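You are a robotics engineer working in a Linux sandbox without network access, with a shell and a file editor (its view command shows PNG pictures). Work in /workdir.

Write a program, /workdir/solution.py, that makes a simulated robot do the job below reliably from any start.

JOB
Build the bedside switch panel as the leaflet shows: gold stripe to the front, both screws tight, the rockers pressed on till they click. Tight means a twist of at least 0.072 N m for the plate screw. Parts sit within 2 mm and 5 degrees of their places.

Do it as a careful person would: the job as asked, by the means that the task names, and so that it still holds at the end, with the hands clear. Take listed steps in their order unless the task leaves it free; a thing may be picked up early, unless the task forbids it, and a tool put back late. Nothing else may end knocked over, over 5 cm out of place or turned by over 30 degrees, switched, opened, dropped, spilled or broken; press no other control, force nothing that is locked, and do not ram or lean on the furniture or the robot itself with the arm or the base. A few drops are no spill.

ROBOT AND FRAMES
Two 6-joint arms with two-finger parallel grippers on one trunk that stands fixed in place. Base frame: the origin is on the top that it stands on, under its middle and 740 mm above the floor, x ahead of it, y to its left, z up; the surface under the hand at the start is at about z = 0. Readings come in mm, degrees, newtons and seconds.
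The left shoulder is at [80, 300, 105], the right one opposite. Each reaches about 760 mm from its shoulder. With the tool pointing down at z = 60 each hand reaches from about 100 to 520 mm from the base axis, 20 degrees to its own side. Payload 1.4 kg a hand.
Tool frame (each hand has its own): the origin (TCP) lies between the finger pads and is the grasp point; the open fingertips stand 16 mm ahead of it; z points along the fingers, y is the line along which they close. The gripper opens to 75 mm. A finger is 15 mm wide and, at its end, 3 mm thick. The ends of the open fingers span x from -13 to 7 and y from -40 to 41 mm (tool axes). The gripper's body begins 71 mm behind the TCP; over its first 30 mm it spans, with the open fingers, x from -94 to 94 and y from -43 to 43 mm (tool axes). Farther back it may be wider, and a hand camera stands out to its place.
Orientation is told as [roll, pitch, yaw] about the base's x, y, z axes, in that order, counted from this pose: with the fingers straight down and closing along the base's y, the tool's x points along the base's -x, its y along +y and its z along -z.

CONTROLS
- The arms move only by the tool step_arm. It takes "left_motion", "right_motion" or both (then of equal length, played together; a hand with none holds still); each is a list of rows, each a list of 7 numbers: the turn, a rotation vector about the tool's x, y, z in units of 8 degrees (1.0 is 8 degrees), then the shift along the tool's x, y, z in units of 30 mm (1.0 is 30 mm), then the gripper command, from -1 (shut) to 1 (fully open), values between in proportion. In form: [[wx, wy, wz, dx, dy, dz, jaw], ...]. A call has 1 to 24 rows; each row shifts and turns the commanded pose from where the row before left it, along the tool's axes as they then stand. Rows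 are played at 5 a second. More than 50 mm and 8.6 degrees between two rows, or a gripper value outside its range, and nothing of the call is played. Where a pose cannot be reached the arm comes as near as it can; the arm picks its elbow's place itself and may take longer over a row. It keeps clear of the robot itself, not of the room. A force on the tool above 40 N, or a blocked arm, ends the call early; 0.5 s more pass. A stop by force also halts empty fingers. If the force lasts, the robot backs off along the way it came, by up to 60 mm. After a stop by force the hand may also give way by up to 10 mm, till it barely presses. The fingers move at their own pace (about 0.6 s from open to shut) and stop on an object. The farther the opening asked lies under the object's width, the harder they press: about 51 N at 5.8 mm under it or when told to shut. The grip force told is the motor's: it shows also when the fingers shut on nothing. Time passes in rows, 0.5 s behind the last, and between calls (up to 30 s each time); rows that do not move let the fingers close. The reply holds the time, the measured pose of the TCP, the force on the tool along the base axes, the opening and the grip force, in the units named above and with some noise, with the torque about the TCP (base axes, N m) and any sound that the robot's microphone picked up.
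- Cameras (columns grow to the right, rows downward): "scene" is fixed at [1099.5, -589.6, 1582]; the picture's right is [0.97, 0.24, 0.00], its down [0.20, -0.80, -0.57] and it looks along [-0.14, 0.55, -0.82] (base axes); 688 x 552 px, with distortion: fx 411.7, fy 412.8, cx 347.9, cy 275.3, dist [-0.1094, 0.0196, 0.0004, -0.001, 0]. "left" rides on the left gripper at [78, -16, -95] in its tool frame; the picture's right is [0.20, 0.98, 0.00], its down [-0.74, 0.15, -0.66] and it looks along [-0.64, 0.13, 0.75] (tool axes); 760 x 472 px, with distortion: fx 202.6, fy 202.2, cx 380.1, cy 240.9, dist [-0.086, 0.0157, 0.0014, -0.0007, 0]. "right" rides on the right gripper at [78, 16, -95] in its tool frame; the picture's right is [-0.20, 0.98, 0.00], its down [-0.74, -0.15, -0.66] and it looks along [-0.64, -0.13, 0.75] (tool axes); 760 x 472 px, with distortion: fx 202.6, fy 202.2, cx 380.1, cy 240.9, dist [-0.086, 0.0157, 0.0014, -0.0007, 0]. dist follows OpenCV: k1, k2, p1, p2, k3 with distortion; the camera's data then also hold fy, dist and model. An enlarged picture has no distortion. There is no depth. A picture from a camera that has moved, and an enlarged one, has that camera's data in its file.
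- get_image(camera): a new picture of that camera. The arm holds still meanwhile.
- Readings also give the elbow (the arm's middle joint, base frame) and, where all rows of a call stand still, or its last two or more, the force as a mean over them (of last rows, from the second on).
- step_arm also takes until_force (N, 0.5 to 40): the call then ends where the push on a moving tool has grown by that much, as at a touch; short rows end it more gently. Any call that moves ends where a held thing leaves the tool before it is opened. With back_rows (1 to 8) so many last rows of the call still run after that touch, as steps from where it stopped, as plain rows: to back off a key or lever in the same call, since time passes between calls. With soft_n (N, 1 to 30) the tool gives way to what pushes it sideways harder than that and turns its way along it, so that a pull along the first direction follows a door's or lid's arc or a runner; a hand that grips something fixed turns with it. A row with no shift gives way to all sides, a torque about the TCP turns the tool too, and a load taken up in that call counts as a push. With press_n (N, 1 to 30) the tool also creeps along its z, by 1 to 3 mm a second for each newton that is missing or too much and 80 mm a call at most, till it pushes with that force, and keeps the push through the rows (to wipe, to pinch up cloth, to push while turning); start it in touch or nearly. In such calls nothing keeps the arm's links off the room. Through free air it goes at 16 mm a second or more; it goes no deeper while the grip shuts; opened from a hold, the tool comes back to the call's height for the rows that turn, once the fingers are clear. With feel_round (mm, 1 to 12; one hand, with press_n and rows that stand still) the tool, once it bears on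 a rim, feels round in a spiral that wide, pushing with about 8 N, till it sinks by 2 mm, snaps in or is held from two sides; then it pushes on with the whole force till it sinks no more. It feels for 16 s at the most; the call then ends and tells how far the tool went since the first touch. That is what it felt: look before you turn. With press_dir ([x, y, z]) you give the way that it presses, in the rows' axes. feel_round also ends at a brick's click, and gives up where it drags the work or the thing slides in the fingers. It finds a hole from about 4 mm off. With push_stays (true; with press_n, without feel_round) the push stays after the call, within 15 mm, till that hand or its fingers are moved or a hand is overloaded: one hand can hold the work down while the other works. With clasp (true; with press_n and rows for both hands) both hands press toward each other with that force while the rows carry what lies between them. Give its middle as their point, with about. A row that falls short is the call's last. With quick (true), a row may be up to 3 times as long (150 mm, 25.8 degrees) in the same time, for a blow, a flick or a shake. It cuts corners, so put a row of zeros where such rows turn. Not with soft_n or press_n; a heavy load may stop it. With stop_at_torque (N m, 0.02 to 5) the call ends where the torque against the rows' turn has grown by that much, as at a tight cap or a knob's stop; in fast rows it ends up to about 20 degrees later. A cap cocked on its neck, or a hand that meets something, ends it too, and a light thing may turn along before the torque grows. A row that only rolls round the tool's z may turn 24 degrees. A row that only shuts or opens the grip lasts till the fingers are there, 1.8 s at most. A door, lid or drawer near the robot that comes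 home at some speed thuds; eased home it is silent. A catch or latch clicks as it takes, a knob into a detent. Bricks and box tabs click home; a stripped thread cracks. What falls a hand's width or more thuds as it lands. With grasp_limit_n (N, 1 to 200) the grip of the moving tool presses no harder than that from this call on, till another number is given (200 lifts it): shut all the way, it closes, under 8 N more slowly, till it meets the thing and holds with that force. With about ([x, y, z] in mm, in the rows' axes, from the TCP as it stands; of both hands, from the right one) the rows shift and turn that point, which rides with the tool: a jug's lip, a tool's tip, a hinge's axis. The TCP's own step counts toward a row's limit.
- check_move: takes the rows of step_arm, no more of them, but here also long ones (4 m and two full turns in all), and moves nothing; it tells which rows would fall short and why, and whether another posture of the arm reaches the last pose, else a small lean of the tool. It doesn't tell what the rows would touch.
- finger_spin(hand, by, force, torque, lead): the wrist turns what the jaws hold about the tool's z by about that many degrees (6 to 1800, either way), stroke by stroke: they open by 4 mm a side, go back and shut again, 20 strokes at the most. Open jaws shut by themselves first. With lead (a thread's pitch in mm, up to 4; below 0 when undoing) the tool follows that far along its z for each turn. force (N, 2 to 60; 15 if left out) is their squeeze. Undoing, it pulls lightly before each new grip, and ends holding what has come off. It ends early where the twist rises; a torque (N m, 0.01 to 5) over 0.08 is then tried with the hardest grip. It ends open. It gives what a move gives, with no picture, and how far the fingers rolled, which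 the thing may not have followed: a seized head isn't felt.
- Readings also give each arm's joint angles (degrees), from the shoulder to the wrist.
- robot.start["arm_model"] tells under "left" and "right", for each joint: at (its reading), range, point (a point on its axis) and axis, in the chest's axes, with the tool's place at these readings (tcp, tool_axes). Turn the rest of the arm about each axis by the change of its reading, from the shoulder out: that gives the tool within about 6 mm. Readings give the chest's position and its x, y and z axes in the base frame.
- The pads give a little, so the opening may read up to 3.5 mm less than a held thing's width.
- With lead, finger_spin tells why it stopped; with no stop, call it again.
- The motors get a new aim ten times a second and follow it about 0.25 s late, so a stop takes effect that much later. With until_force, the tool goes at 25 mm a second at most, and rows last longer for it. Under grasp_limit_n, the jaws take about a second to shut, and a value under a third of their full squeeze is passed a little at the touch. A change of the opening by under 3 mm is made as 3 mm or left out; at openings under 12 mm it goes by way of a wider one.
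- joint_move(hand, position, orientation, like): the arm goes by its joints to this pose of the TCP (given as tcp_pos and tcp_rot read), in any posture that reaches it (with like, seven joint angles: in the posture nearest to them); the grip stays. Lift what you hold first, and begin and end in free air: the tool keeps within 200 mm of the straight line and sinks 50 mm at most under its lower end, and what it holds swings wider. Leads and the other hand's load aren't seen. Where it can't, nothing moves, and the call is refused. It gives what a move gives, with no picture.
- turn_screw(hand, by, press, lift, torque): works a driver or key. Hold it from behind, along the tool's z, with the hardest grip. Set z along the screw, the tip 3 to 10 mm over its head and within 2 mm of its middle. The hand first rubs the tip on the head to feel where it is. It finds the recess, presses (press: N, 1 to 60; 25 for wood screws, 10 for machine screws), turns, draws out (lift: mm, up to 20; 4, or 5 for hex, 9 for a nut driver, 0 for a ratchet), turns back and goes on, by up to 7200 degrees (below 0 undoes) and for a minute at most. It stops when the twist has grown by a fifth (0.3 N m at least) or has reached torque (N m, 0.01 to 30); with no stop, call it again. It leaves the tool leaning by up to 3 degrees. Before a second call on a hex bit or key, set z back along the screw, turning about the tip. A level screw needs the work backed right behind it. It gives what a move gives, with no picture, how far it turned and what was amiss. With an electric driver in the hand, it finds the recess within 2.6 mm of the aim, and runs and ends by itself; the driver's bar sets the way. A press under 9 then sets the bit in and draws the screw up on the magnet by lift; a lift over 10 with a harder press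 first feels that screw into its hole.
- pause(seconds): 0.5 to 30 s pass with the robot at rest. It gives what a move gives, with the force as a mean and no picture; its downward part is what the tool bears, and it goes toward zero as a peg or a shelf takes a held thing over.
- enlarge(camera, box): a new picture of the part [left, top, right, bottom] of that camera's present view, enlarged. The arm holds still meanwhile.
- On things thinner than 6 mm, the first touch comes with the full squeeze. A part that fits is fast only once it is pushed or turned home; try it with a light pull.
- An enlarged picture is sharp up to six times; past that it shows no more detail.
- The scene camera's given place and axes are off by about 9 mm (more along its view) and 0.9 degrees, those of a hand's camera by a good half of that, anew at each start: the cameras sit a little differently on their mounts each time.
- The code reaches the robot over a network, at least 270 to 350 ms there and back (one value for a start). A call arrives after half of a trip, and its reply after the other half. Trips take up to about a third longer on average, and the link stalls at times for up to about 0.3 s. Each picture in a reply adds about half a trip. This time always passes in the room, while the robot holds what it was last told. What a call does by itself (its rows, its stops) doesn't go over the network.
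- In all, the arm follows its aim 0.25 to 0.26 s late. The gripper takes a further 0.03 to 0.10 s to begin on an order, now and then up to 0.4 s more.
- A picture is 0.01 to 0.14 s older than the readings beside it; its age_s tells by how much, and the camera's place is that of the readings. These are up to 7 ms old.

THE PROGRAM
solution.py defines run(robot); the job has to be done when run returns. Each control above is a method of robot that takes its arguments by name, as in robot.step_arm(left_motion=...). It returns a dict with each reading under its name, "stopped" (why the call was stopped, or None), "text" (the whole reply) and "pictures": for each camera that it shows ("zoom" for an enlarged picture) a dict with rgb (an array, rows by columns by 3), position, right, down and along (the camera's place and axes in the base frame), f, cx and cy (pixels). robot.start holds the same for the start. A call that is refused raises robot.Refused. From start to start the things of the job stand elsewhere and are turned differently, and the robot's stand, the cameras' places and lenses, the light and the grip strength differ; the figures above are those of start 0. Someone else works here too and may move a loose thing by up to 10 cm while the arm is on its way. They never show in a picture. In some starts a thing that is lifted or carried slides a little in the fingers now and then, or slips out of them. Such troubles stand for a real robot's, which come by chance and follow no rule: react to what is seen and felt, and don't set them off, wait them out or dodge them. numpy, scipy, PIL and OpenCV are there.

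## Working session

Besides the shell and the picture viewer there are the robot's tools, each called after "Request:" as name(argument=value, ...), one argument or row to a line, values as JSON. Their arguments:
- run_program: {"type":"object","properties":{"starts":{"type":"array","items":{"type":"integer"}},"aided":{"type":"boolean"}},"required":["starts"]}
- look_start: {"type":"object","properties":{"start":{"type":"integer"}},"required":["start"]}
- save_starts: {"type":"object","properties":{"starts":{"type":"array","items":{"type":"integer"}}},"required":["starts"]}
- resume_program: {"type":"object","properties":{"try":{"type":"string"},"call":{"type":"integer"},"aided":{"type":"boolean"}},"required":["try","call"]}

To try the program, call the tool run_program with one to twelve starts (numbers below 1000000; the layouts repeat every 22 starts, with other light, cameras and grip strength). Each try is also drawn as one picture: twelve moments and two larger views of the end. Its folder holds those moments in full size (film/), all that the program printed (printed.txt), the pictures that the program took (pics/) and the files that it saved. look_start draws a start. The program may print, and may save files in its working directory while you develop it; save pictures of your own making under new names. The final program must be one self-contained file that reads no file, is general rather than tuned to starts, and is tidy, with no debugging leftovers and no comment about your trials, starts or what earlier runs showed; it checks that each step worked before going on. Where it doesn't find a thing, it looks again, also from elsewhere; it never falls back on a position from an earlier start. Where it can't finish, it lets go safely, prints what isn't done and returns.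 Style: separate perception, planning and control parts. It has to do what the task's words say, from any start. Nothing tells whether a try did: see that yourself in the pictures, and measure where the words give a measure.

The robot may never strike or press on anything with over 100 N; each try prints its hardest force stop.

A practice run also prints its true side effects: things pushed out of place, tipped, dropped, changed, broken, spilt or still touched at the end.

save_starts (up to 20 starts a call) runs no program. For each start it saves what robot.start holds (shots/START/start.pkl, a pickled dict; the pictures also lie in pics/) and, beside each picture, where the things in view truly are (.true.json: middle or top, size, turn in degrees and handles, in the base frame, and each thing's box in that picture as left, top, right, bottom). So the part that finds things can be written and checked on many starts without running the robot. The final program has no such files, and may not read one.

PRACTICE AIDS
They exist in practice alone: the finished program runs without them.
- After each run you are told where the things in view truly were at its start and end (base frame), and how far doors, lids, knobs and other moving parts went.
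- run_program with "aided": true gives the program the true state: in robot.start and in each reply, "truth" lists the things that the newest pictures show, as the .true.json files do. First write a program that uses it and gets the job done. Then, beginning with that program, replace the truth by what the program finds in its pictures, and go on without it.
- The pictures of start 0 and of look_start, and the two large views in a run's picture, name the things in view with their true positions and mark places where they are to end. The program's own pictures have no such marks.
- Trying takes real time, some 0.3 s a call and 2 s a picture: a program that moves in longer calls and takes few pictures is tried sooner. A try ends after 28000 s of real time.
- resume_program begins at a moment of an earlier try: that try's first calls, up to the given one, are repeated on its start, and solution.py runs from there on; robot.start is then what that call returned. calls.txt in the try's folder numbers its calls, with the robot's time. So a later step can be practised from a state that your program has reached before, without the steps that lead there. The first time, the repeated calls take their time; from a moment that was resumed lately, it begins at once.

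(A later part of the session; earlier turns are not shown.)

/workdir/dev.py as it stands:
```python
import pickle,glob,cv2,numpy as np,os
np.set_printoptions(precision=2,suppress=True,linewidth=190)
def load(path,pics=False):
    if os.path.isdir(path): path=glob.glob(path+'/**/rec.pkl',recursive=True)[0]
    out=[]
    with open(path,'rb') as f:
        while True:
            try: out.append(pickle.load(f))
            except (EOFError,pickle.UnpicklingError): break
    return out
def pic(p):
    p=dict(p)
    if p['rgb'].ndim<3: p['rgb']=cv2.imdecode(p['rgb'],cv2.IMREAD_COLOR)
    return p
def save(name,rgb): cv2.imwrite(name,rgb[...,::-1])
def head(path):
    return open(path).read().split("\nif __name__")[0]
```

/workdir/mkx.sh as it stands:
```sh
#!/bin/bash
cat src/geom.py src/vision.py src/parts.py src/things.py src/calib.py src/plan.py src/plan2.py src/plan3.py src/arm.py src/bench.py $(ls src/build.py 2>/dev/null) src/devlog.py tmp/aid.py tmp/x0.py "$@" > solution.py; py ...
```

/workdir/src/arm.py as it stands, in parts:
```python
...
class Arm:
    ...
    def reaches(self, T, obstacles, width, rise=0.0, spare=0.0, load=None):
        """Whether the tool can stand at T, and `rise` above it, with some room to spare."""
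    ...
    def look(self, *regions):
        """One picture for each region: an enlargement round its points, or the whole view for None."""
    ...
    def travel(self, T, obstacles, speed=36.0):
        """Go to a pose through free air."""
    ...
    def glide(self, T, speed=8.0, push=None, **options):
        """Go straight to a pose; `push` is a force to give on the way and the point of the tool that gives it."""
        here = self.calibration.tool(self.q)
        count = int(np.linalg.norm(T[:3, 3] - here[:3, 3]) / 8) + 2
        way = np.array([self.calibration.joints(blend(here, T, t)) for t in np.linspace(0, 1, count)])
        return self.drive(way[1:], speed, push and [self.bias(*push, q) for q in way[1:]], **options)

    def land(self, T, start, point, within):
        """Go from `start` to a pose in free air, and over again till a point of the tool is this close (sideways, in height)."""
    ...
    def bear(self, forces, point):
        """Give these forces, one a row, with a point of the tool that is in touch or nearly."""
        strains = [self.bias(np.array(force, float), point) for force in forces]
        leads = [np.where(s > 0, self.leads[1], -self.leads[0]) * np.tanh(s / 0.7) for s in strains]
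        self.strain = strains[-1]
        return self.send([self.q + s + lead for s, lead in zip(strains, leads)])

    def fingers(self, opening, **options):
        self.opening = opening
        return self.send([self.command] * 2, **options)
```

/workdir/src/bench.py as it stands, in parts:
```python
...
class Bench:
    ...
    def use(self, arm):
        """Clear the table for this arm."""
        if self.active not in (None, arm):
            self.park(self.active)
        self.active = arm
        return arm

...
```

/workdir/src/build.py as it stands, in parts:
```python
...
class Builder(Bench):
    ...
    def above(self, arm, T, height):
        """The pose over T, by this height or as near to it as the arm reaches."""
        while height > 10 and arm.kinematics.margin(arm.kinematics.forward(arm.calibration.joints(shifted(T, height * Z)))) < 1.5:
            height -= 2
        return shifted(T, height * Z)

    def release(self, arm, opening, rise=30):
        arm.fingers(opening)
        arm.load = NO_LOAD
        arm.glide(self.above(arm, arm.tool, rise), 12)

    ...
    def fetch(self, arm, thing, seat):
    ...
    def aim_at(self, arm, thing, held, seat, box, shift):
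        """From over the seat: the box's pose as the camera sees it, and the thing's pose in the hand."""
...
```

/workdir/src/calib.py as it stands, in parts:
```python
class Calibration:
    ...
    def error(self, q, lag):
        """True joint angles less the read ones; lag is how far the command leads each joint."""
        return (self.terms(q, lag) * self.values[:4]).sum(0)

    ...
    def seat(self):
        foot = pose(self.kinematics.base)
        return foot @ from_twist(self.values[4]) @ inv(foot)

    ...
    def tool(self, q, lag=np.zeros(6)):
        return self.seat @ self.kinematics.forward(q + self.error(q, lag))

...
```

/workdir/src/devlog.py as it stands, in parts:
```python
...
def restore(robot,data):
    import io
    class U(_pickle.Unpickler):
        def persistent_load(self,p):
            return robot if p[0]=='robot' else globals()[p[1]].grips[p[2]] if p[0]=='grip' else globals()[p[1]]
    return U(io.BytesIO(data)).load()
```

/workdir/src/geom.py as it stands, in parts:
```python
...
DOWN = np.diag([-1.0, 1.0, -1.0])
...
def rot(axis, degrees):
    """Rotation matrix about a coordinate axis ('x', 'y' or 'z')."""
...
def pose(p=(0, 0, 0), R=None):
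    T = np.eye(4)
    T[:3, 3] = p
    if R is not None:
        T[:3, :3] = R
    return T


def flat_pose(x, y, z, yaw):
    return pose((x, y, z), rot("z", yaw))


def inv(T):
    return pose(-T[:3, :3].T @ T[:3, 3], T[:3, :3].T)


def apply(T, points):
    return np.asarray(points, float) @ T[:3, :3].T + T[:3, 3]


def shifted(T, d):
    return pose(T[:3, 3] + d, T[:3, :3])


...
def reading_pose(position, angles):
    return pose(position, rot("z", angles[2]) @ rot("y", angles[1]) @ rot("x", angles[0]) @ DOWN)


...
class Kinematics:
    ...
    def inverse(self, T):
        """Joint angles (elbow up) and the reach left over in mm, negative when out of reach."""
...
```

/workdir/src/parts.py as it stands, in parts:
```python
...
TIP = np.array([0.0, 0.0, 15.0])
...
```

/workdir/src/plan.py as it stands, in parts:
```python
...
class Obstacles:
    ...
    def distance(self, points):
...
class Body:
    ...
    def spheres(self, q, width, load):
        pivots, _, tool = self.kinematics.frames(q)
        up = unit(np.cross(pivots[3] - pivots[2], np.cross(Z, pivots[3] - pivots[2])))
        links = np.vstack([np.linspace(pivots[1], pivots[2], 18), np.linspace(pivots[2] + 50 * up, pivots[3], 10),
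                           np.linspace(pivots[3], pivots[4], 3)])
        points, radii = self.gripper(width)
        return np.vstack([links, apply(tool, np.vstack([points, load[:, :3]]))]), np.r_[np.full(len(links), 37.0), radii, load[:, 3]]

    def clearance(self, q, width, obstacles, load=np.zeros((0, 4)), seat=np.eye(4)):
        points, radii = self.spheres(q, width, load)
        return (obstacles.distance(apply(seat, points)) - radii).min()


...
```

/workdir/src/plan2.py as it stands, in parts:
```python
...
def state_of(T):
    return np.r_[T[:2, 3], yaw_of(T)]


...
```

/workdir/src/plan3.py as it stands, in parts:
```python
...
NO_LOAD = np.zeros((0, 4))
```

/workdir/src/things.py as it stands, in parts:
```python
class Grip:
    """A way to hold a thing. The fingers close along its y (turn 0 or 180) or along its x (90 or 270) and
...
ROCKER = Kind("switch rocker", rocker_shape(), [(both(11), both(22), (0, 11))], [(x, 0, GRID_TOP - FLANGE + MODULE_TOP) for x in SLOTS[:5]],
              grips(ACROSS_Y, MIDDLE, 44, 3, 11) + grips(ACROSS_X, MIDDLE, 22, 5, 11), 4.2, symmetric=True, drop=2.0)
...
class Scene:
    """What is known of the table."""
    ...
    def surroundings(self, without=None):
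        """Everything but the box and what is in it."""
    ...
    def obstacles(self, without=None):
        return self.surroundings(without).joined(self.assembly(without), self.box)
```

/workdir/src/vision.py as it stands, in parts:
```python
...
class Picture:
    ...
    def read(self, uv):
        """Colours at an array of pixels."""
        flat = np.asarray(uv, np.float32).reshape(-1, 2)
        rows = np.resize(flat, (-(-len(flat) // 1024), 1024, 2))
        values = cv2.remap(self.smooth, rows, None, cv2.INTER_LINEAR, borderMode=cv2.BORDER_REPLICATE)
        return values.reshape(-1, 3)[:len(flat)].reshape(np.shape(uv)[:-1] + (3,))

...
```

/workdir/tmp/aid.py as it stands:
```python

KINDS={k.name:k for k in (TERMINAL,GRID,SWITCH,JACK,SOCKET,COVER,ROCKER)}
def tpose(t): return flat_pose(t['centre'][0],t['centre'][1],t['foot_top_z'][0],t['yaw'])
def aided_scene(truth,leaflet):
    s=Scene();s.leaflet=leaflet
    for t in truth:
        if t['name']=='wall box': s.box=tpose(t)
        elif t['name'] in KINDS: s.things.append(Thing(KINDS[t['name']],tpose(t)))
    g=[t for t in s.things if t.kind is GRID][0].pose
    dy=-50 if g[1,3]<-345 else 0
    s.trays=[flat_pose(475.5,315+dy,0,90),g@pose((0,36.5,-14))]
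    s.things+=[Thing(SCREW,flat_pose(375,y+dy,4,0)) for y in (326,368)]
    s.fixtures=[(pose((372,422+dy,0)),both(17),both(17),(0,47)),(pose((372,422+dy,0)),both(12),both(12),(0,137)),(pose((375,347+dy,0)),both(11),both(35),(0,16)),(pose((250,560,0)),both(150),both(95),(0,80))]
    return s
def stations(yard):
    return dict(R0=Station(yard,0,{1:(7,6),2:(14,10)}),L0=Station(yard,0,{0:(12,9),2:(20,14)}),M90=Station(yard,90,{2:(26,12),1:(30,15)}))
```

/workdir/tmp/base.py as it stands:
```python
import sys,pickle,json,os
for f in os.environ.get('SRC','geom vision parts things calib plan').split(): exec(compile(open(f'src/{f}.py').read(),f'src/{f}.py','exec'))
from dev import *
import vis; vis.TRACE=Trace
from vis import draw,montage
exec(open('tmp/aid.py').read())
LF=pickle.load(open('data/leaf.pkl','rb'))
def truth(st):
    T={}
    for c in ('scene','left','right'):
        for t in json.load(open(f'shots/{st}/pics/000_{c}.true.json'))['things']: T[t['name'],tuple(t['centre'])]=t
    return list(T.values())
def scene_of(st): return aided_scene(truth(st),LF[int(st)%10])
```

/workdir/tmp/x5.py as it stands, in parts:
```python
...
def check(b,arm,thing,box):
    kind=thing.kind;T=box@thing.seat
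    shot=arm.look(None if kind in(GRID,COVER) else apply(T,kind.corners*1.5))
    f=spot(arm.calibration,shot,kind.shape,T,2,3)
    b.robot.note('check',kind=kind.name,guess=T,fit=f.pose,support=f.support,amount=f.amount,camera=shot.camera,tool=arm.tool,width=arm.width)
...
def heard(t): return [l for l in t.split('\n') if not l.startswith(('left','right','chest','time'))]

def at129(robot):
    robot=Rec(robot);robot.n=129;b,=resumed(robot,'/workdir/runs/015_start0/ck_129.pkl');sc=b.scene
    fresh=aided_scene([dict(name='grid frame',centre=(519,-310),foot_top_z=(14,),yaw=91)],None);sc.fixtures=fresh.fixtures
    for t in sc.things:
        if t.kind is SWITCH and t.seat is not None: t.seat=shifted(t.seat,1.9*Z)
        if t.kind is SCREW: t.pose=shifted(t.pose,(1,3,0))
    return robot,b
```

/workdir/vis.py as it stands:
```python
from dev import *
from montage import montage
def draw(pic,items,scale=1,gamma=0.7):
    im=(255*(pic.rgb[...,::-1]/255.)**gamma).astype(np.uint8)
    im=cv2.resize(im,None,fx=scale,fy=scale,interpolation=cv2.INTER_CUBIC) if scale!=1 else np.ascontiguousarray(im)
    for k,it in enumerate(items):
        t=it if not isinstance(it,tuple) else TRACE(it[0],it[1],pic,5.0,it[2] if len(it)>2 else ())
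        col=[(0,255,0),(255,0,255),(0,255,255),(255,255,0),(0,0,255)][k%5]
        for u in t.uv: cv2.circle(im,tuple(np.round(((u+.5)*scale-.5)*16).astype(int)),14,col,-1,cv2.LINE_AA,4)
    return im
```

View /workdir/tmp/m1.png

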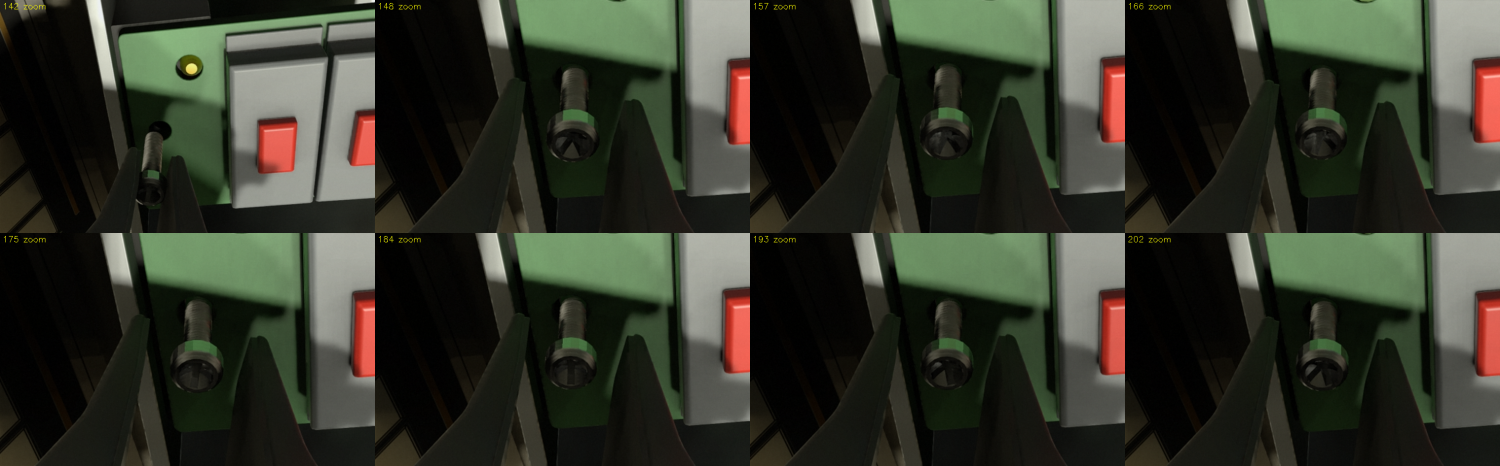

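```bash
cd /workdir && cat > tmp/z5.py <<'E'
import sys,os
os.environ['SRC']='geom vision parts things calib plan plan2 plan3'
exec(open('tmp/base.py').read())
L=load(sys.argv[1]);P={x[0]:x for x in L if x[3].get('pictures')}
ims=[]
for n in map(int,sys.argv[2:]):
    im=pic(list(P[n][3]['pictures'].values())[0])['rgb'][:,:,::-1];im=(255*(im/255.)**.45).astype(np.uint8)
    ims.append(cv2.resize(im[60:400,270:520],None,fx=1.5,fy=1.5,interpolation=cv2.INTER_CUBIC))
cv2.imwrite('tmp/m1.png',np.hstack(ims))
E
./py tmp/z5.py runs/026_start0 148 166 184 202; cat src/plan2.py
```

```text
def pointing(kinematics, p, lean, swing, roll):
    """Rotation of a tool near p that leans away from its arm, swings toward the middle and rolls."""
    away = p - kinematics.base
    heading = np.degrees(np.arctan2(away[1], away[0]))
    return rot("z", heading) @ rot("y", -lean) @ rot("x", -kinematics.sign * swing) @ rot("z", roll) @ DOWN


def viewpoints(calibration, frame, q, points, distances):
    """Tool poses from which the hand's camera sees the points, the best first; q is the present posture."""
    kinematics, lens, middle = calibration.kinematics, calibration.lens, points.mean(0)
    aim = rot("x", -33)
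    found = []
    for distance, height, round_, roll in itertools.product(distances, (42, 56, 70, 84), range(0, 360, 30), range(0, 360, 30)):
        R = rot("z", round_) @ rot("y", 90 + height)
        camera = pose(middle - distance * R[:, 2], R @ rot("z", roll) @ aim)
        T = camera @ inv(lens)
        if T[2, 3] > 80 and T[2, 2] < -0.5 and kinematics.margin(T) > 6:
            frame.pose = camera
            seen = frame.open_view(points).mean()
            travel = np.abs((kinematics.inverse(T)[0] - q) * (1, 1, 1, 0.7, 0.7, 0.6)).max()
            found.append((seen + height / 250 - distance / 800 - travel / 400, T))
    return [T for _, T in sorted(found, key=lambda item: -item[0])]


class Pushes:
    """Fingertip pushes square to the box's walls, and what each does to the box, in the box's frame."""

    SPIN, DRAG = 120.0, 9.0
    LENGTHS = (6, 10, 15, 21, 28, 37, 48, 60, 75, 92, 112, 135)

    def __init__(self):
        x, y = BOX_SIZE[:2] / 2
        along = (-116, -85, -58, -35, -16, 0, 16, 35, 58, 85, 116)
        spots = [(s, k * y, 0, -k) for k in (-1, 1) for s in along]
        spots += [(k * x, s, -k, 0) for k in (-1, 1) for s in (-36, -18, 0, 18, 36)]
        rows = np.array([(*spot, length) for spot in spots for length in self.LENGTHS], float)
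        self.point, self.normal, self.length = rows[:, 0:2], rows[:, 2:4], rows[:, 4]
        self.lever = self.point[:, 0] * self.normal[:, 1] - self.point[:, 1] * self.normal[:, 0]
        self.result, self.halfway = self.motion(1.0), self.motion(0.5)

    def motion(self, fraction):
        """The box's x, y and yaw after this fraction of each push."""
        slide = fraction * self.length / (1 + (self.lever / self.SPIN) ** 2)
        turn = slide * self.lever / self.SPIN ** 2
        chord = self.normal * (slide * np.sinc(turn / (2 * np.pi)))[:, None]
        return np.c_[carried(np.c_[0 * chord, np.degrees(turn / 2)], chord), np.degrees(turn)]


def carried(states, local):
    """Points (or x, y, yaw) given in the frames of box states, in the base frame; the two broadcast."""
    c, s = np.cos(np.radians(states[..., 2])), np.sin(np.radians(states[..., 2]))
    columns = [states[..., 0] + c * local[..., 0] - s * local[..., 1], states[..., 1] + s * local[..., 0] + c * local[..., 1]]
    return np.stack(columns + [states[..., 2] + local[..., 2]] if local.shape[-1] == 3 else columns, -1)


def state_of(T):
    return np.r_[T[:2, 3], yaw_of(T)]


def placed(state):
    return flat_pose(state[0], state[1], 0, state[2])


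def friction(state, later):
    """Force and moment (N mm) about its middle that slide the box on toward a later state, for each newton of drag."""
    motion = np.r_[later[:2] - state[:2], Pushes.SPIN * np.radians(wrap(later[2] - state[2]))]
    fx, fy, moment = unit(motion)
    return np.array([fx, fy, 0, 0, 0, moment * Pushes.SPIN])


class Station:
    """A place for the box: along a fence of the yard, at about this yaw, with gaps (and their play) to two fences."""

    def __init__(self, yard, yaw, wanted):
        self.yard, self.fences = yard, list(wanted)
        self.gap, self.play = np.array(list(wanted.values()), float).T
        normals = yard.fences()[self.fences, :2]
        self.state = np.array([0, 0, yaw + wrap(np.degrees(np.arctan2(normals[0, 1], normals[0, 0])) + 90 - yaw, 180)])
        self.state[:2] = np.linalg.solve(normals, self.gap - yard.gaps(self.state)[self.fences])

    def miss(self, states):
        """How far box states lie from here; under one is near enough."""
        off = np.abs(self.yard.gaps(states)[..., self.fences] - self.gap) / self.play
        return np.maximum(off.max(-1), np.abs(wrap(states[..., 2] - self.state[2])) / 5)


class Yard:
    """The free table between the leaflet and the trays, where the box is pushed about."""

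    ORIGIN, CELL, CELLS = np.array([290.0, -260.0]), 15.0, (28, 35)
    TILTS = sorted(itertools.product((0, 12, 24, 36, 46), (0, 15, 30)), key=lambda tilt: np.hypot(*tilt))
    TIP_HEIGHT = 32.0

    def __init__(self, scene, arms):
        self.scene, self.arms, self.pushes = scene, arms, Pushes()
        leaflet = Scene()
        leaflet.leaflet = scene.leaflet
        around = leaflet.surroundings()
        self.tilts = np.full((2, *self.CELLS, 2), np.nan)
        for (k, arm), cell in itertools.product(enumerate(arms), np.ndindex(self.CELLS)):
            p = np.r_[self.ORIGIN + np.array(cell) * self.CELL, self.TIP_HEIGHT + 15]
            if p[1] * arm.kinematics.sign > -90:
                for (lean, swing), roll in itertools.product(self.TILTS, (0, 80 * arm.kinematics.sign)):
                    T = pose(p, pointing(arm.kinematics, p, lean, swing, roll))
                    if arm.reaches(T, around, 0, rise=25, spare=3):
                        self.tilts[(k, *cell)] = T[:2, 2]
                        break

    def fences(self):
        """Lines (inward normal and offset) along the left tray, the right tray, the leaflet and the table's far edge."""
        left, right = self.scene.trays
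        sides = [(-left[:3, 0], apply(left, (-TRAY_HALF[0], 0, 0))), (right[:3, 0], apply(right, (TRAY_HALF[0], 0, 0))),
                 (-self.scene.leaflet[:3, 1], self.scene.leaflet[:3, 3]), (-X, 690 * X)]
        return np.array([np.r_[n[:2], n @ p] for n, p in sides])

    def gaps(self, states):
        """Room between the box and each fence."""
        fences, yaw = self.fences(), np.radians(states[..., 2:])
        along = np.abs(np.cos(yaw) * fences[:, 0] + np.sin(yaw) * fences[:, 1])
        across = np.abs(np.cos(yaw) * fences[:, 1] - np.sin(yaw) * fences[:, 0])
        return states[..., :2] @ fences[:, :2].T - fences[:, 2] - along * BOX_SIZE[0] / 2 - across * BOX_SIZE[1] / 2

    def route(self, state, goal):
        """Box states from one to the other, about 12 mm apart, that keep off the fences."""
        way = np.r_[goal[:2] - state[:2], wrap(goal[2] - state[2])]
        t = np.linspace(0, 1, int(np.linalg.norm(way * (1, 1, 2.2)) / 12) + 3)[:, None]
        states, normals = state + t * way, self.fences()[:, :2]
        wanted = np.minimum(16, np.minimum(self.gaps(state) + 60 * t, self.gaps(goal) + 60 * (1 - t)))
        for _ in range(30):
            states[1:-1] = (states[:-2] + 6 * states[1:-1] + states[2:]) / 8
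            states[:, :2] += 0.7 * np.maximum(wanted - self.gaps(states), 0) @ normals
        return states

    def hold_for(self, route, opening):
        """The arm and the grip on a wall that take the box farthest along a route, and over how many of its states."""
        around, before, best = self.scene.surroundings(), self.scene.obstacles(), (-np.inf, None, None, 0)
        for arm, grip in itertools.product(self.arms, BOX.grips):
            if arm.reaches(placed(route[0]) @ grip.pose, before, opening, rise=30, spare=1):
                count = 1
                while count < len(route) and arm.reaches(placed(route[count]) @ grip.pose, around, opening, 30, spare=2):
                    count += 1
                merit = count + 3 * (count == len(route)) - grip.lean / 40 - abs(grip.centre[0]) / 100
                if count > 1 and merit > best[0]:
                    best = merit, arm, grip, count
        return best[1:]

    def workable(self, states):
        """For each state and push: whether an arm can make it, and where the box ends."""
        pushes, states = self.pushes, states[:, None]
        result = carried(states, pushes.result)
        able = np.ones((2, *result.shape[:2]), bool)
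        for state, back in ((states, 8), (result, 0)):
            cell = np.round((carried(state, pushes.point - back * pushes.normal) - self.ORIGIN) / self.CELL).astype(int)
            i, j = np.moveaxis(np.clip(cell, 0, np.array(self.CELLS) - 1), -1, 0)
            able &= dot(self.tilts[:, i, j], carried(state, pushes.normal) - state[..., :2]) > -0.03
        least = np.minimum(self.gaps(states) - 0.5, 2 + 0.06 * pushes.length[:, None])
        free = (self.gaps(result) > least).all(-1) & (self.gaps(carried(states, pushes.halfway)) > least).all(-1)
        return able.any(0) & free, result

    def plan(self, state, miss, barred=()):
        """The first push of the shortest series after which miss(states) is under one."""
        states, firsts, costs, seen = state[None], np.array([-1]), np.zeros(1), np.zeros(0, int)
        for depth in range(14):
            found = []
            for part in np.array_split(np.arange(len(states)), len(states) // 200 + 1):
                able, result = self.workable(states[part])
                if not depth:
                    able[:, list(barred)] = False
                i, push = np.nonzero(able)
                cost = costs[part][i] + (self.pushes.length[push] / 150) ** 2
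                found.append((result[i, push], np.where(depth, firsts[part][i], push), cost))
            states, firsts, costs = map(np.concatenate, zip(*found))
            if not len(states):
                break
            misses = miss(states)
            if misses.min() < 0.7:
                best = np.argmin(np.where(misses < 0.7, costs + misses, np.inf))
                return firsts[best], depth + 1
            cells = np.round(np.c_[states[:, :2] / 8, states[:, 2] % 360 / 4]).astype(int) @ (1, 200, 40000)
            order = np.argsort(costs, kind="stable")
            keep = order[np.unique(cells[order], return_index=True)[1]]
            keep = keep[~np.isin(cells[keep], seen)]
            keep = keep[np.argsort(misses[keep])[:1200]]
            states, firsts, costs, seen = states[keep], firsts[keep], costs[keep], np.r_[seen, cells[keep]]
        return None, 0

    def strokes(self, push):
        """Ways for an arm to make a push, the best first: the arm, its tool's poses and the wall's normals on the way."""
        pushes, found = self.pushes, []
        states = carried(state_of(self.scene.box), np.array([pushes.motion(t)[push] for t in np.linspace(0, 1, 7)]))
        points = carried(states, pushes.point[push])
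        normals = np.c_[carried(states, pushes.normal[push]) - states[:, :2], np.zeros(7)]
        for arm, (lean, swing), roll in itertools.product(self.arms, self.TILTS, range(-100, 101, 20)):
            R = pointing(arm.kinematics, np.r_[points[3], 0], lean, swing, roll)
            finger = SHUT_FINGERS @ R.T
            rise = self.TIP_HEIGHT - finger[:, 2].min()
            finger = finger[finger[:, 2] + rise < COVER_TOP]
            ahead = finger @ normals.T
            overhang = (ahead.max(0) - ahead[finger[:, 2] < finger[:, 2].min() + 8].max(0)).max()
            way = [pose(np.r_[p - finger[a > a.max() - 0.7].mean(0)[:2], rise], R) for p, a in zip(points, ahead.T)]
            if overhang < 0.8 and min(arm.kinematics.margin(T) for T in way[::6]) > 4:
                toward = min((normals @ R[:, 2]).min(), 0.25)
                found.append((np.hypot(lean, swing) - 100 * toward + abs(roll) / 10, arm, way, normals))
        return [item[1:] for item in sorted(found, key=lambda item: item[0])]


SHUT_FINGERS = np.array([p for (x0, y0, z0), (x1, y1, z1) in zip(FINGER, FINGER[1:]) for k in (-1, 1)
                         for a, b in (((6, k * (y0 - 1.5), z0), (6, k * (y1 - 1.5), z1)), ((x0, k, z0), (x1, k, z1)))
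                         for p in spread(a, b, 1.0)])
```

View /workdir/tmp/m1.png

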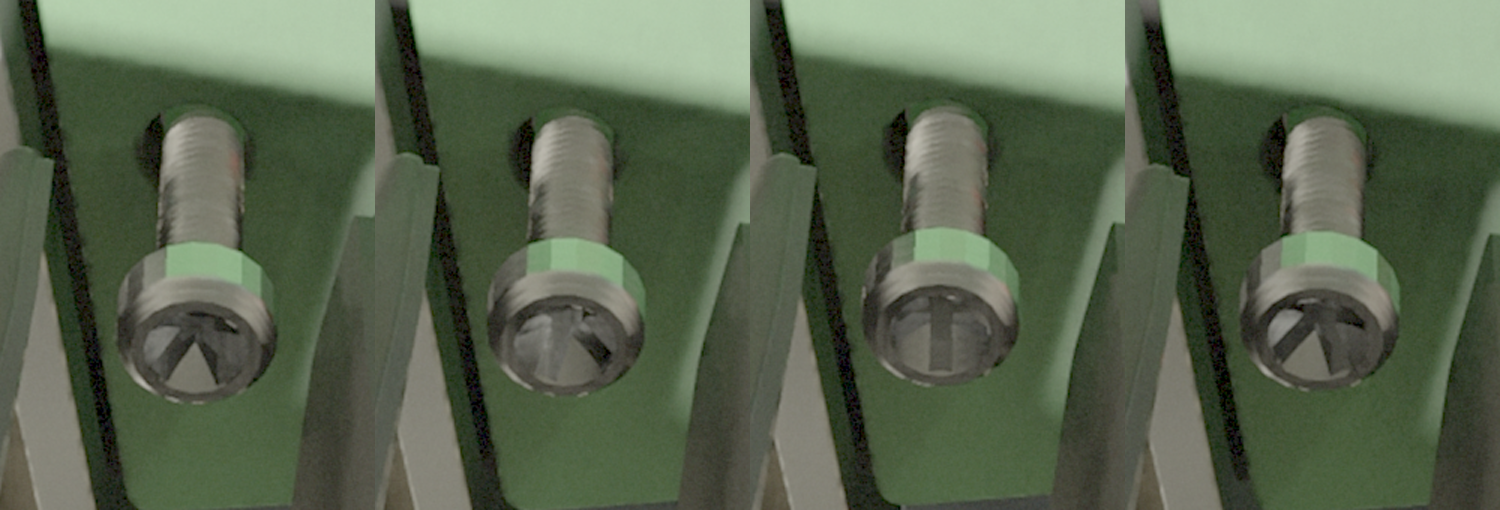

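```bash
cd /workdir
cat > tmp/z6.py <<'E'
import sys,os,pickle
os.environ['SRC']='geom vision parts things calib plan plan2 plan3 arm bench build devlog'
exec(open('tmp/base.py').read())
b,=restore(None,open('runs/015_start0/ck_129.pkl','rb').read())
print('leaflet',state_of(b.scene.leaflet))
lf=Scene();lf.leaflet=b.scene.leaflet;ob=lf.surroundings();arm=b.left
for run,ns in (('runs/026_start0',(205,206,207)),('runs/023_start0',(381,383,385))):
  for n,name,kw,r,w in load(run):
    if n in ns and 'left_tcp_pos' in r:
        q=arm.kinematics.inverse(reading_pose(r['left_tcp_pos'],r['left_tcp_rot']))[0];t=q+arm.calibration.error(q,np.zeros(6))
        P,R=arm.body.spheres(t,8,NO_LOAD);P=apply(arm.calibration.seat,P);d=ob.distance(P)[:56];d[31:]=np.where(P[31:56,2]>100,d[31:],999)
        i=np.argmin(d-R[:56]);print(n,q.round(),i,P[i].round(),d[i].round(1),R[i],'upper',d[:18].min().round(1),'fore',d[18:28].min().round(1),r['left_elbow'])
E
./py tmp/z6.py; python3 -c "
import cv2;im=cv2.imread('/workdir/runs/026_start0/film.png');print(im.shape);im=cv2.imread('/workdir/runs/026_start0/film/11_437s.png');print(im.shape);cv2.imwrite('/workdir/tmp/m1.png',cv2.resize(im[200:420,60:330],None,fx=4,fy=4,interpolation=cv2.INTER_CUBIC))"
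```

```text
leaflet [298.14  24.9   93.07]
205 [  42.   14.  102.   68.   90. -113.] 31 [241.  98. 151.] 26.5 19.0 upper 57.3 fore 112.3 [121.9, 243.9, 361.0]
206 [ 42.  20.  94.  70.  91. -73.] 12 [108. 247. 278.] 37.7 37.0 upper 37.7 fore 118.5 [142.9, 226.0, 353.0]
207 [ 42.  20.  93.  70.  91. -73.] 12 [108. 247. 278.] 37.0 37.0 upper 37.0 fore 118.7 [144.1, 224.9, 352.1]
381 [ 25.  20.  94.  68.  90. 109.] 11 [116. 271. 264.] 48.3 37.0 upper 48.3 fore 133.2 [159.1, 254.0, 353.1]
383 [26. 31. 77. 74. 90. 28.] 12 [149. 253. 263.] 27.6 37.0 upper 27.6 fore 127.3 [200.0, 231.0, 331.0]
385 [ 32.  31.  78.  75.  90. -32.] 12 [144. 243. 263.] 16.8 37.0 upper 16.8 fore 124.4 [191.8, 218.0, 332.0]
(1000, 1280, 3)
(400, 640, 3)
```

View /workdir/tmp/m1.png

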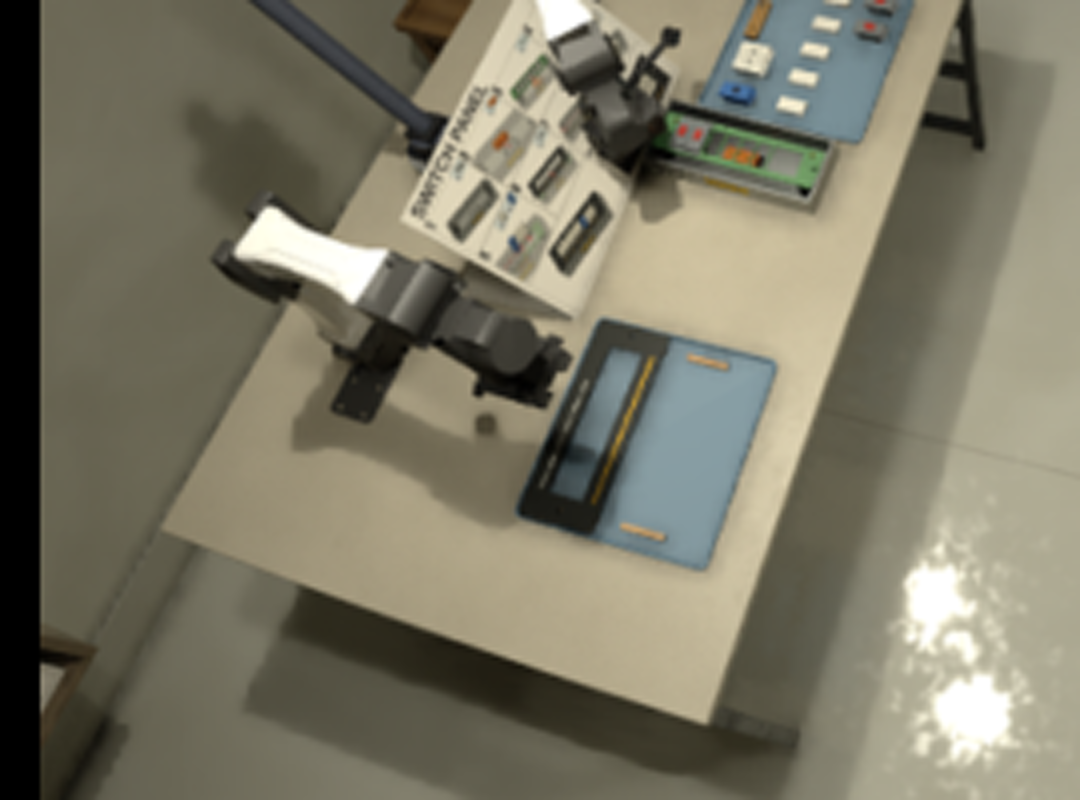

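```bash
cd /workdir && cat tmp/p1.py | head -30; cat > tmp/z7.py <<'E'
import sys,os,pickle
os.environ['SRC']='geom vision parts things calib plan plan2 plan3 arm bench build devlog'
exec(open('tmp/base.py').read())
b,=restore(None,open('runs/015_start0/ck_129.pkl','rb').read());arm=b.left
def upright(axis,yaw,height):
    return pose(axis+(height+15.7)*Z,rot('z',yaw)@DOWN)@pose((1,0,0))
arm.calibration.values[0]=0
for lf_ in ((298,25,93),(305,0,90),(309,25,87),(305,-15,90)):
    lf=Scene();lf.leaflet=flat_pose(lf_[0],lf_[1],0,lf_[2]);ob=lf.surroundings();print(lf_)
    for y in (90,105,115,130,150):
        row=[]
        for x in (340,355,370,385,400,415,430):
            ok=[a for a in range(-150,101,10) if arm.reaches(upright(np.array([x,y,39.8]),a,15.5),ob,20,spare=2.5) and arm.reaches(upright(np.array([x,y,39.8]),a,15.5),ob,20,rise=27)]
            runs=np.split(ok,np.flatnonzero(np.diff(ok)>10)+1);r=max(runs,key=len)
            row.append(f'{r[0]:4d}..{r[-1]:<4d}' if len(r) else '    --    ')
        print(y,' '.join(row))
E
./py tmp/z7.py
```

```text
import os;os.environ['SRC']='geom vision parts things calib plan plan2 arm'
from dev import head;exec(head('tmp/base.py'))
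class R: pass
def fake_arms(st):
    r=R();r.start=pickle.load(open(f'shots/{st}/start.pkl','rb'));A=[Arm(r,s) for s in('left','right')]
    return A
def can(yard,push):
    scene=yard.scene;pushes=yard.pushes;state=carried(state_of(scene.box),pushes.result[push]);last=flat_pose(*state[:2],0,state[2])
    before,around,assembly=scene.obstacles(),scene.surroundings(),scene.assembly()
    for arm,way,normals in yard.strokes(push):
        if arm.reaches(shifted(way[0],-8*normals[0]),before,0,rise=30,spare=1) and arm.reaches(way[-1],around.joined(assembly,shifted(last,5*normals[-1])),0,rise=30): return arm.side[0]
if __name__=='__main__':
  for st in sys.argv[1:]:
    s=scene_of(st);t0=time.time();yard=Yard(s,fake_arms(st));P=yard.pushes
    rng=np.random.default_rng(0)
    for name,put in(((0,1),(TERMINAL,GRID)),((0,0),(SWITCH,JACK,SOCKET)),((90,2),(COVER,)),((0,0),())):
        miss=yard.station(*name);log='';t0=time.time();S0=S=state_of(s.box);barred=[]
        while miss(S)>1 and len(log)<80:
            p,n=yard.plan(S,miss,barred)
            if p is None: log+='FAIL';break
            c=can(yard,p)
            if not c: barred+=list(np.flatnonzero((P.point==P.point[p]).all(1)&(P.length>=P.length[p])));log+='x';continue
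            barred=[];L=P.length[p];S=carried(S,P.result[p]+rng.normal(size=3)*(1+.03*L,1+.03*L,.3+.02*L));log+=f'{n}{c}{"i"*int(P.inner[p])} ';s.box=flat_pose(*S[:2],0,S[2])
        print(st,S0.round(),name,log,round(time.time()-t0,1))
        for k in put:
            for t,seat in zip([t for t in s.things if t.kind is k],k.seats): t.seat=seat
(298, 25, 93)
90   60..80     80..80       --         --         --         --         --    
105   50..80     60..80     80..80       --         --         --         --    
115   40..80     50..80     60..80     80..90       --         --         --    
130   20..80     40..90     50..90     60..90     60..90     70..90     80..90  
150    0..90     10..90     20..90     30..90     30..90     40..90     40..90  
(305, 0, 90)
90   10..80     30..80     40..80     50..80     60..80     70..80     70..80  
105  -10..80     10..80     30..80     30..80     40..80     40..90     50..90  
115 -150..80      0..80     10..80     20..90     20..90     30..90     40..90  
130 -150..80   -140..90    -10..90      0..90      0..90     10..90     30..90  
150 -140..90   -140..90   -140..90    -30..90    -30..90    -20..90     20..90  
(309, 25, 87)
90 -150..-90  -150..-110 -150..-120 -150..-140     --         --         --    
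105 -150..-80  -150..-100 -150..-120 -140..-130     --         --         --    
115 -150..-70  -150..-90  -140..-110 -140..-130     --         --         --    
130 -150..-50  -140..-80  -140..-100 -140..-120 -140..-140     --         --    
150 -140..90     10..90   -140..-90  -140..-110   70..90     90..90       --    
(305, -15, 90)
90  -30..80    -10..80      0..80     10..80     10..80     30..80     60..80  
105 -150..80   -150..80    -20..80    -10..80    -10..80     20..90     50..90  
115 -150..80   -150..80   -140..80    -30..90    -30..90     10..90     40..90  
130 -150..80   -140..90   -140..90   -140..90   -140..90    -10..90     30..90  
150 -140..90   -140..90   -140..90   -140..90   -140..90   -140..90   -140..-60 
```

```bash
cd /workdir && cat > tmp/z7.py <<'E'
import sys,os,pickle
os.environ['SRC']='geom vision parts things calib plan plan2 plan3 arm bench build devlog'
exec(open('tmp/base.py').read())
b,=restore(None,open('runs/015_start0/ck_129.pkl','rb').read());arm=b.left
arm.calibration.values[0]=0
G={l:Grip(0,l,(0,0),8.4,0.3,4.2).pose for l in range(-20,41,10)}
for lf_ in ((298,25,93),(309,25,87),(305,10,90)):
    lf=Scene();lf.leaflet=flat_pose(lf_[0],lf_[1],0,lf_[2]);ob=lf.surroundings();print(lf_)
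    for y in (105,115,130,150):
        row=[]
        for x in (340,370,400):
            best=[]
            for l,g in G.items():
                ok=[a for a in range(-180,181,10) if arm.reaches(flat_pose(x,y,55,a)@g,ob,20,spare=2.5) and arm.reaches(flat_pose(x,y,55,a)@g,ob,20,rise=27)]
                runs=np.split(ok,np.flatnonzero(np.diff(ok)>10)+1);r=max(runs,key=len);best.append(f'{(r[-1]-r[0]) if len(r) else 0:3d}')
            row.append(' '.join(best))
        print(y,' | '.join(row))
E
./py tmp/z7.py
```

```text
(298, 25, 93)
105  40  30  30 220  90  60  50 |  40  30   0   0 120  80  70 |  30  20   0   0  30 110  90
115  50  40  40 220  90  70  50 |  40  40  10   0 140  80  70 |  30  30   0   0  70 120  90
130  50  50  60 220  90  70  50 |  40  50  40 110 170  90  70 |  30  50  30   0 110 150 100
150  60  70  90 220  90  70  60 |  50  60  70 220 200  90  60 |  40  50  60  40 160 160 150
(309, 25, 87)
105  30  30  70  90  70  50  40 |  20  30  30 220  80  50  40 |  10  10   0   0 100  70  50
115  30  40  80  90  70  50  40 |  20  30  30 220  80  50  40 |  20  10   0   0 110  80  50
130  40  50 100  90  60  50  40 |  30  40  40 220  90  60  40 |  20  10   0   0 130  70  50
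150  50  50 230  90  60  60  50 |  40  40  50 220  90  60  40 |  40  20  20   0 150  70  60
(305, 10, 90)
105  50  40  60 100  80  60  40 |  40  40  30 220 100  70  60 |  30  30   0   0 110 140  70
115  50  60  70 100  80  60  40 |  40  50  40 220 110  70  60 |  30  40  30   0 130 160  70
130  50  70 100 100  70  60  50 |  40  60  70 220 110  70  60 |  30  50  50  80 170 170  70
150  60  80 230 100  70  70  60 |  50  60  90 220 110  70  50 |  40  50  80 220 200 170  70
```

```bash
cd /workdir
cat > tmp/x7.py <<'E'
def run(robot):
    robot,b=at129(robot);sc=b.scene;arm=b.use(b.left)
    for i in range(2):
        thing=min([t for t in sc.things if t.kind is ROCKER and t.seat is None],key=lambda t:t.pose[1,3])
        placing,held=b.fetch(arm,thing,ROCKER.seats[i]);seat=placing.seat;box=sc.box
        over=lambda h:shifted(box@seat@inv(held),h*Z)
        off=lambda:apply(inv(box),(arm.tool@held)[:3,3]).round(1)-seat[:3,3]
        arm.travel(b.above(arm,over(4),18),sc.obstacles(thing));box,held=b.aim_at(arm,thing,held,seat,box,6)
        arm.land(over(9),over(18),held[:3,3],(1,1.5));box,held=b.aim_at(arm,thing,held,seat,box,1.5);print(off())
        arm.glide(over(-3),3);print('down',off())
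        near=apply(box@seat,[(x,y,z) for x in(-30,30) for y in(-35,35) for z in(0,12)])
        arm.look(near)
        if i==1:
            arm.fingers(placing.grip.width+8);arm.load=NO_LOAD;arm.glide(shifted(arm.tool,25*Z));arm.look(near)
            R=arm.tool[:3,:3];T=pose(apply(box@seat,(0,0,11)),R)@pose((-3,0,-15.7));arm.fingers(0)
            arm.land(shifted(T,7*Z),shifted(T,18*Z),TIP,(1.5,2));arm.glide(shifted(T,-1*Z),3);off=lambda:apply(inv(box@seat),apply(arm.tool,(3,0,15.7))).round(1);print('touch',off())
        for F in (3,6,10,14,18,24,30):
            arm.bear([-(F-1.5)*Z,-F*Z,-F*Z,-F*Z],held[:3,3] if i==0 else TIP);print(F,off(),arm.force,heard(arm.text))
            if 'click' in arm.text: break
        arm.bear([-F*Z*k for k in(.6,.3,.1,0)],held[:3,3]);print('relaxed',off());arm.look(near)
        thing.seat=seat;b.release(arm,placing.grip.width+8);check(b,arm,thing,box)
    print([k for k in robot._last if not k.startswith(('left','right'))])
E
./mkx.sh tmp/x5.py tmp/x7.py
```

```text
(no output)
```

Request:
resume_program(
  try="015_start0",
  call=129,
)

```text
start 0: the program ran to its end; ended at 383 s after 70 calls; force stops 0; side effects: none; picture: runs/027_start0/film.png
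truly, at the start (base frame, mm): wall box middle [473.0, -3.0, 24.0], turned -49.0 degrees; grid frame middle [519.0, -310.0, 17.0], turned 91.0 degrees; switch module middle [563.0, 211.0, 19.0], turned 90.0 degrees; switch module middle [563.0, 263.0, 19.0], turned 90.0 degrees; cover plate middle [407.0, -312.0, 18.0], turned 91.0 degrees; switch module middle [478.0, 486.0, 15.0], turned -157.0 degrees; switch module middle [563.0, 367.0, 19.0], turned 90.0 degrees; switch module middle [563.0, 419.0, 19.0], turned 90.0 degrees; terminal block middle [584.0, -309.0, 14.0], turned 91.0 degrees; telephone jack module middle [400.0, 207.0, 17.0], turned 90.0 degrees; socket module middle [400.0, 270.0, 17.0], turned 90.0 degrees; switch rocker middle [487.0, 211.0, 10.0], turned 90.0 degrees; switch rocker middle [487.0, 419.0, 10.0], turned 90.0 degrees; switch rocker middle [487.0, 263.0, 10.0], turned 90.0 degrees; switch rocker middle [487.0, 315.0, 10.0], turned 90.0 degrees; switch rocker middle [487.0, 367.0, 10.0], turned 90.0 degrees
truly, at the end (base frame, mm): wall box middle [449.0, 106.0, 24.0], turned -1.0 degrees; grid frame middle [448.0, 105.0, 43.0], turned -1.0 degrees; switch module middle [361.0, 107.0, 44.0], turned -1.0 degrees; switch module middle [386.0, 106.0, 44.0], turned -1.0 degrees; cover plate middle [407.0, -312.0, 18.0], turned 91.0 degrees; switch module middle [478.0, 486.0, 15.0], turned -157.0 degrees; switch module middle [563.0, 367.0, 19.0], turned 90.0 degrees; switch module middle [563.0, 419.0, 19.0], turned 90.0 degrees; terminal block middle [449.0, 105.0, 16.0], turned 179.0 degrees; telephone jack module middle [400.0, 207.0, 17.0], turned 90.0 degrees; socket module middle [400.0, 270.0, 17.0], turned 90.0 degrees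; switch rocker middle [361.0, 107.0, 61.0], turned -1.0 degrees; switch rocker middle [487.0, 419.0, 10.0], turned 90.0 degrees; switch rocker middle [386.0, 106.0, 61.0], turned -1.0 degrees; switch rocker middle [487.0, 315.0, 10.0], turned 90.0 degrees; switch rocker middle [487.0, 367.0, 10.0], turned 90.0 degrees
[-0.6  0.2  7.4]
down [-0.5 -0.1  4. ]
3 [-1.2  1.1  1.8] [-0.1 -0.5  6.5] []
6 [-1.7  0.9  1.6] [-0.1 -1.   9.5] []
10 [-1.7  1.2  1.2] [ 1.7  0.  13.2] []
14 [-1.9  1.5  0.9] [ 0.5  0.4 18.1] []
18 [-2.9  1.8 -1. ] [ 1.1  0.3 21.7] ['heard: snap']
24 [-4.8  2.6 -5.3] [ 2.7 -0.8 26.4] []
30 [-5.5  2.3 -5.7] [ 0.5  0.7 33.4] []
relaxed [-1.5 -0.7  0.7]
[-1.1 -0.3  9. ]
down [-1.7 -0.1  3.9]
touch [-0.2 -0.4 13.3]
3 [-0.4 -0.7 13.2] [-0.1 -0.7  7.9] []
6 [-0.9 -0.9 13. ] [0.8 0.1 9.4] []
10 [-2.1 -1.2 12.2] [-0.1  0.9 13.3] []
14 [-2.7 -0.5 11.5] [ 0.7  0.8 17.2] []
18 [-3.5  0.2 10.8] [-0.5  0.4 22.4] []
24 [-5.3  1.7  5.4] [ 0.   0.  25.6] ['heard: snap']
30 [-5.8  1.9  4.8] [-0.4  1.5 33.7] []
relaxed [-0.1 -0.  12.2]
['stopped', 'text', '6.60 times; it has an f, cx and cy of its own', 'pictures']
```

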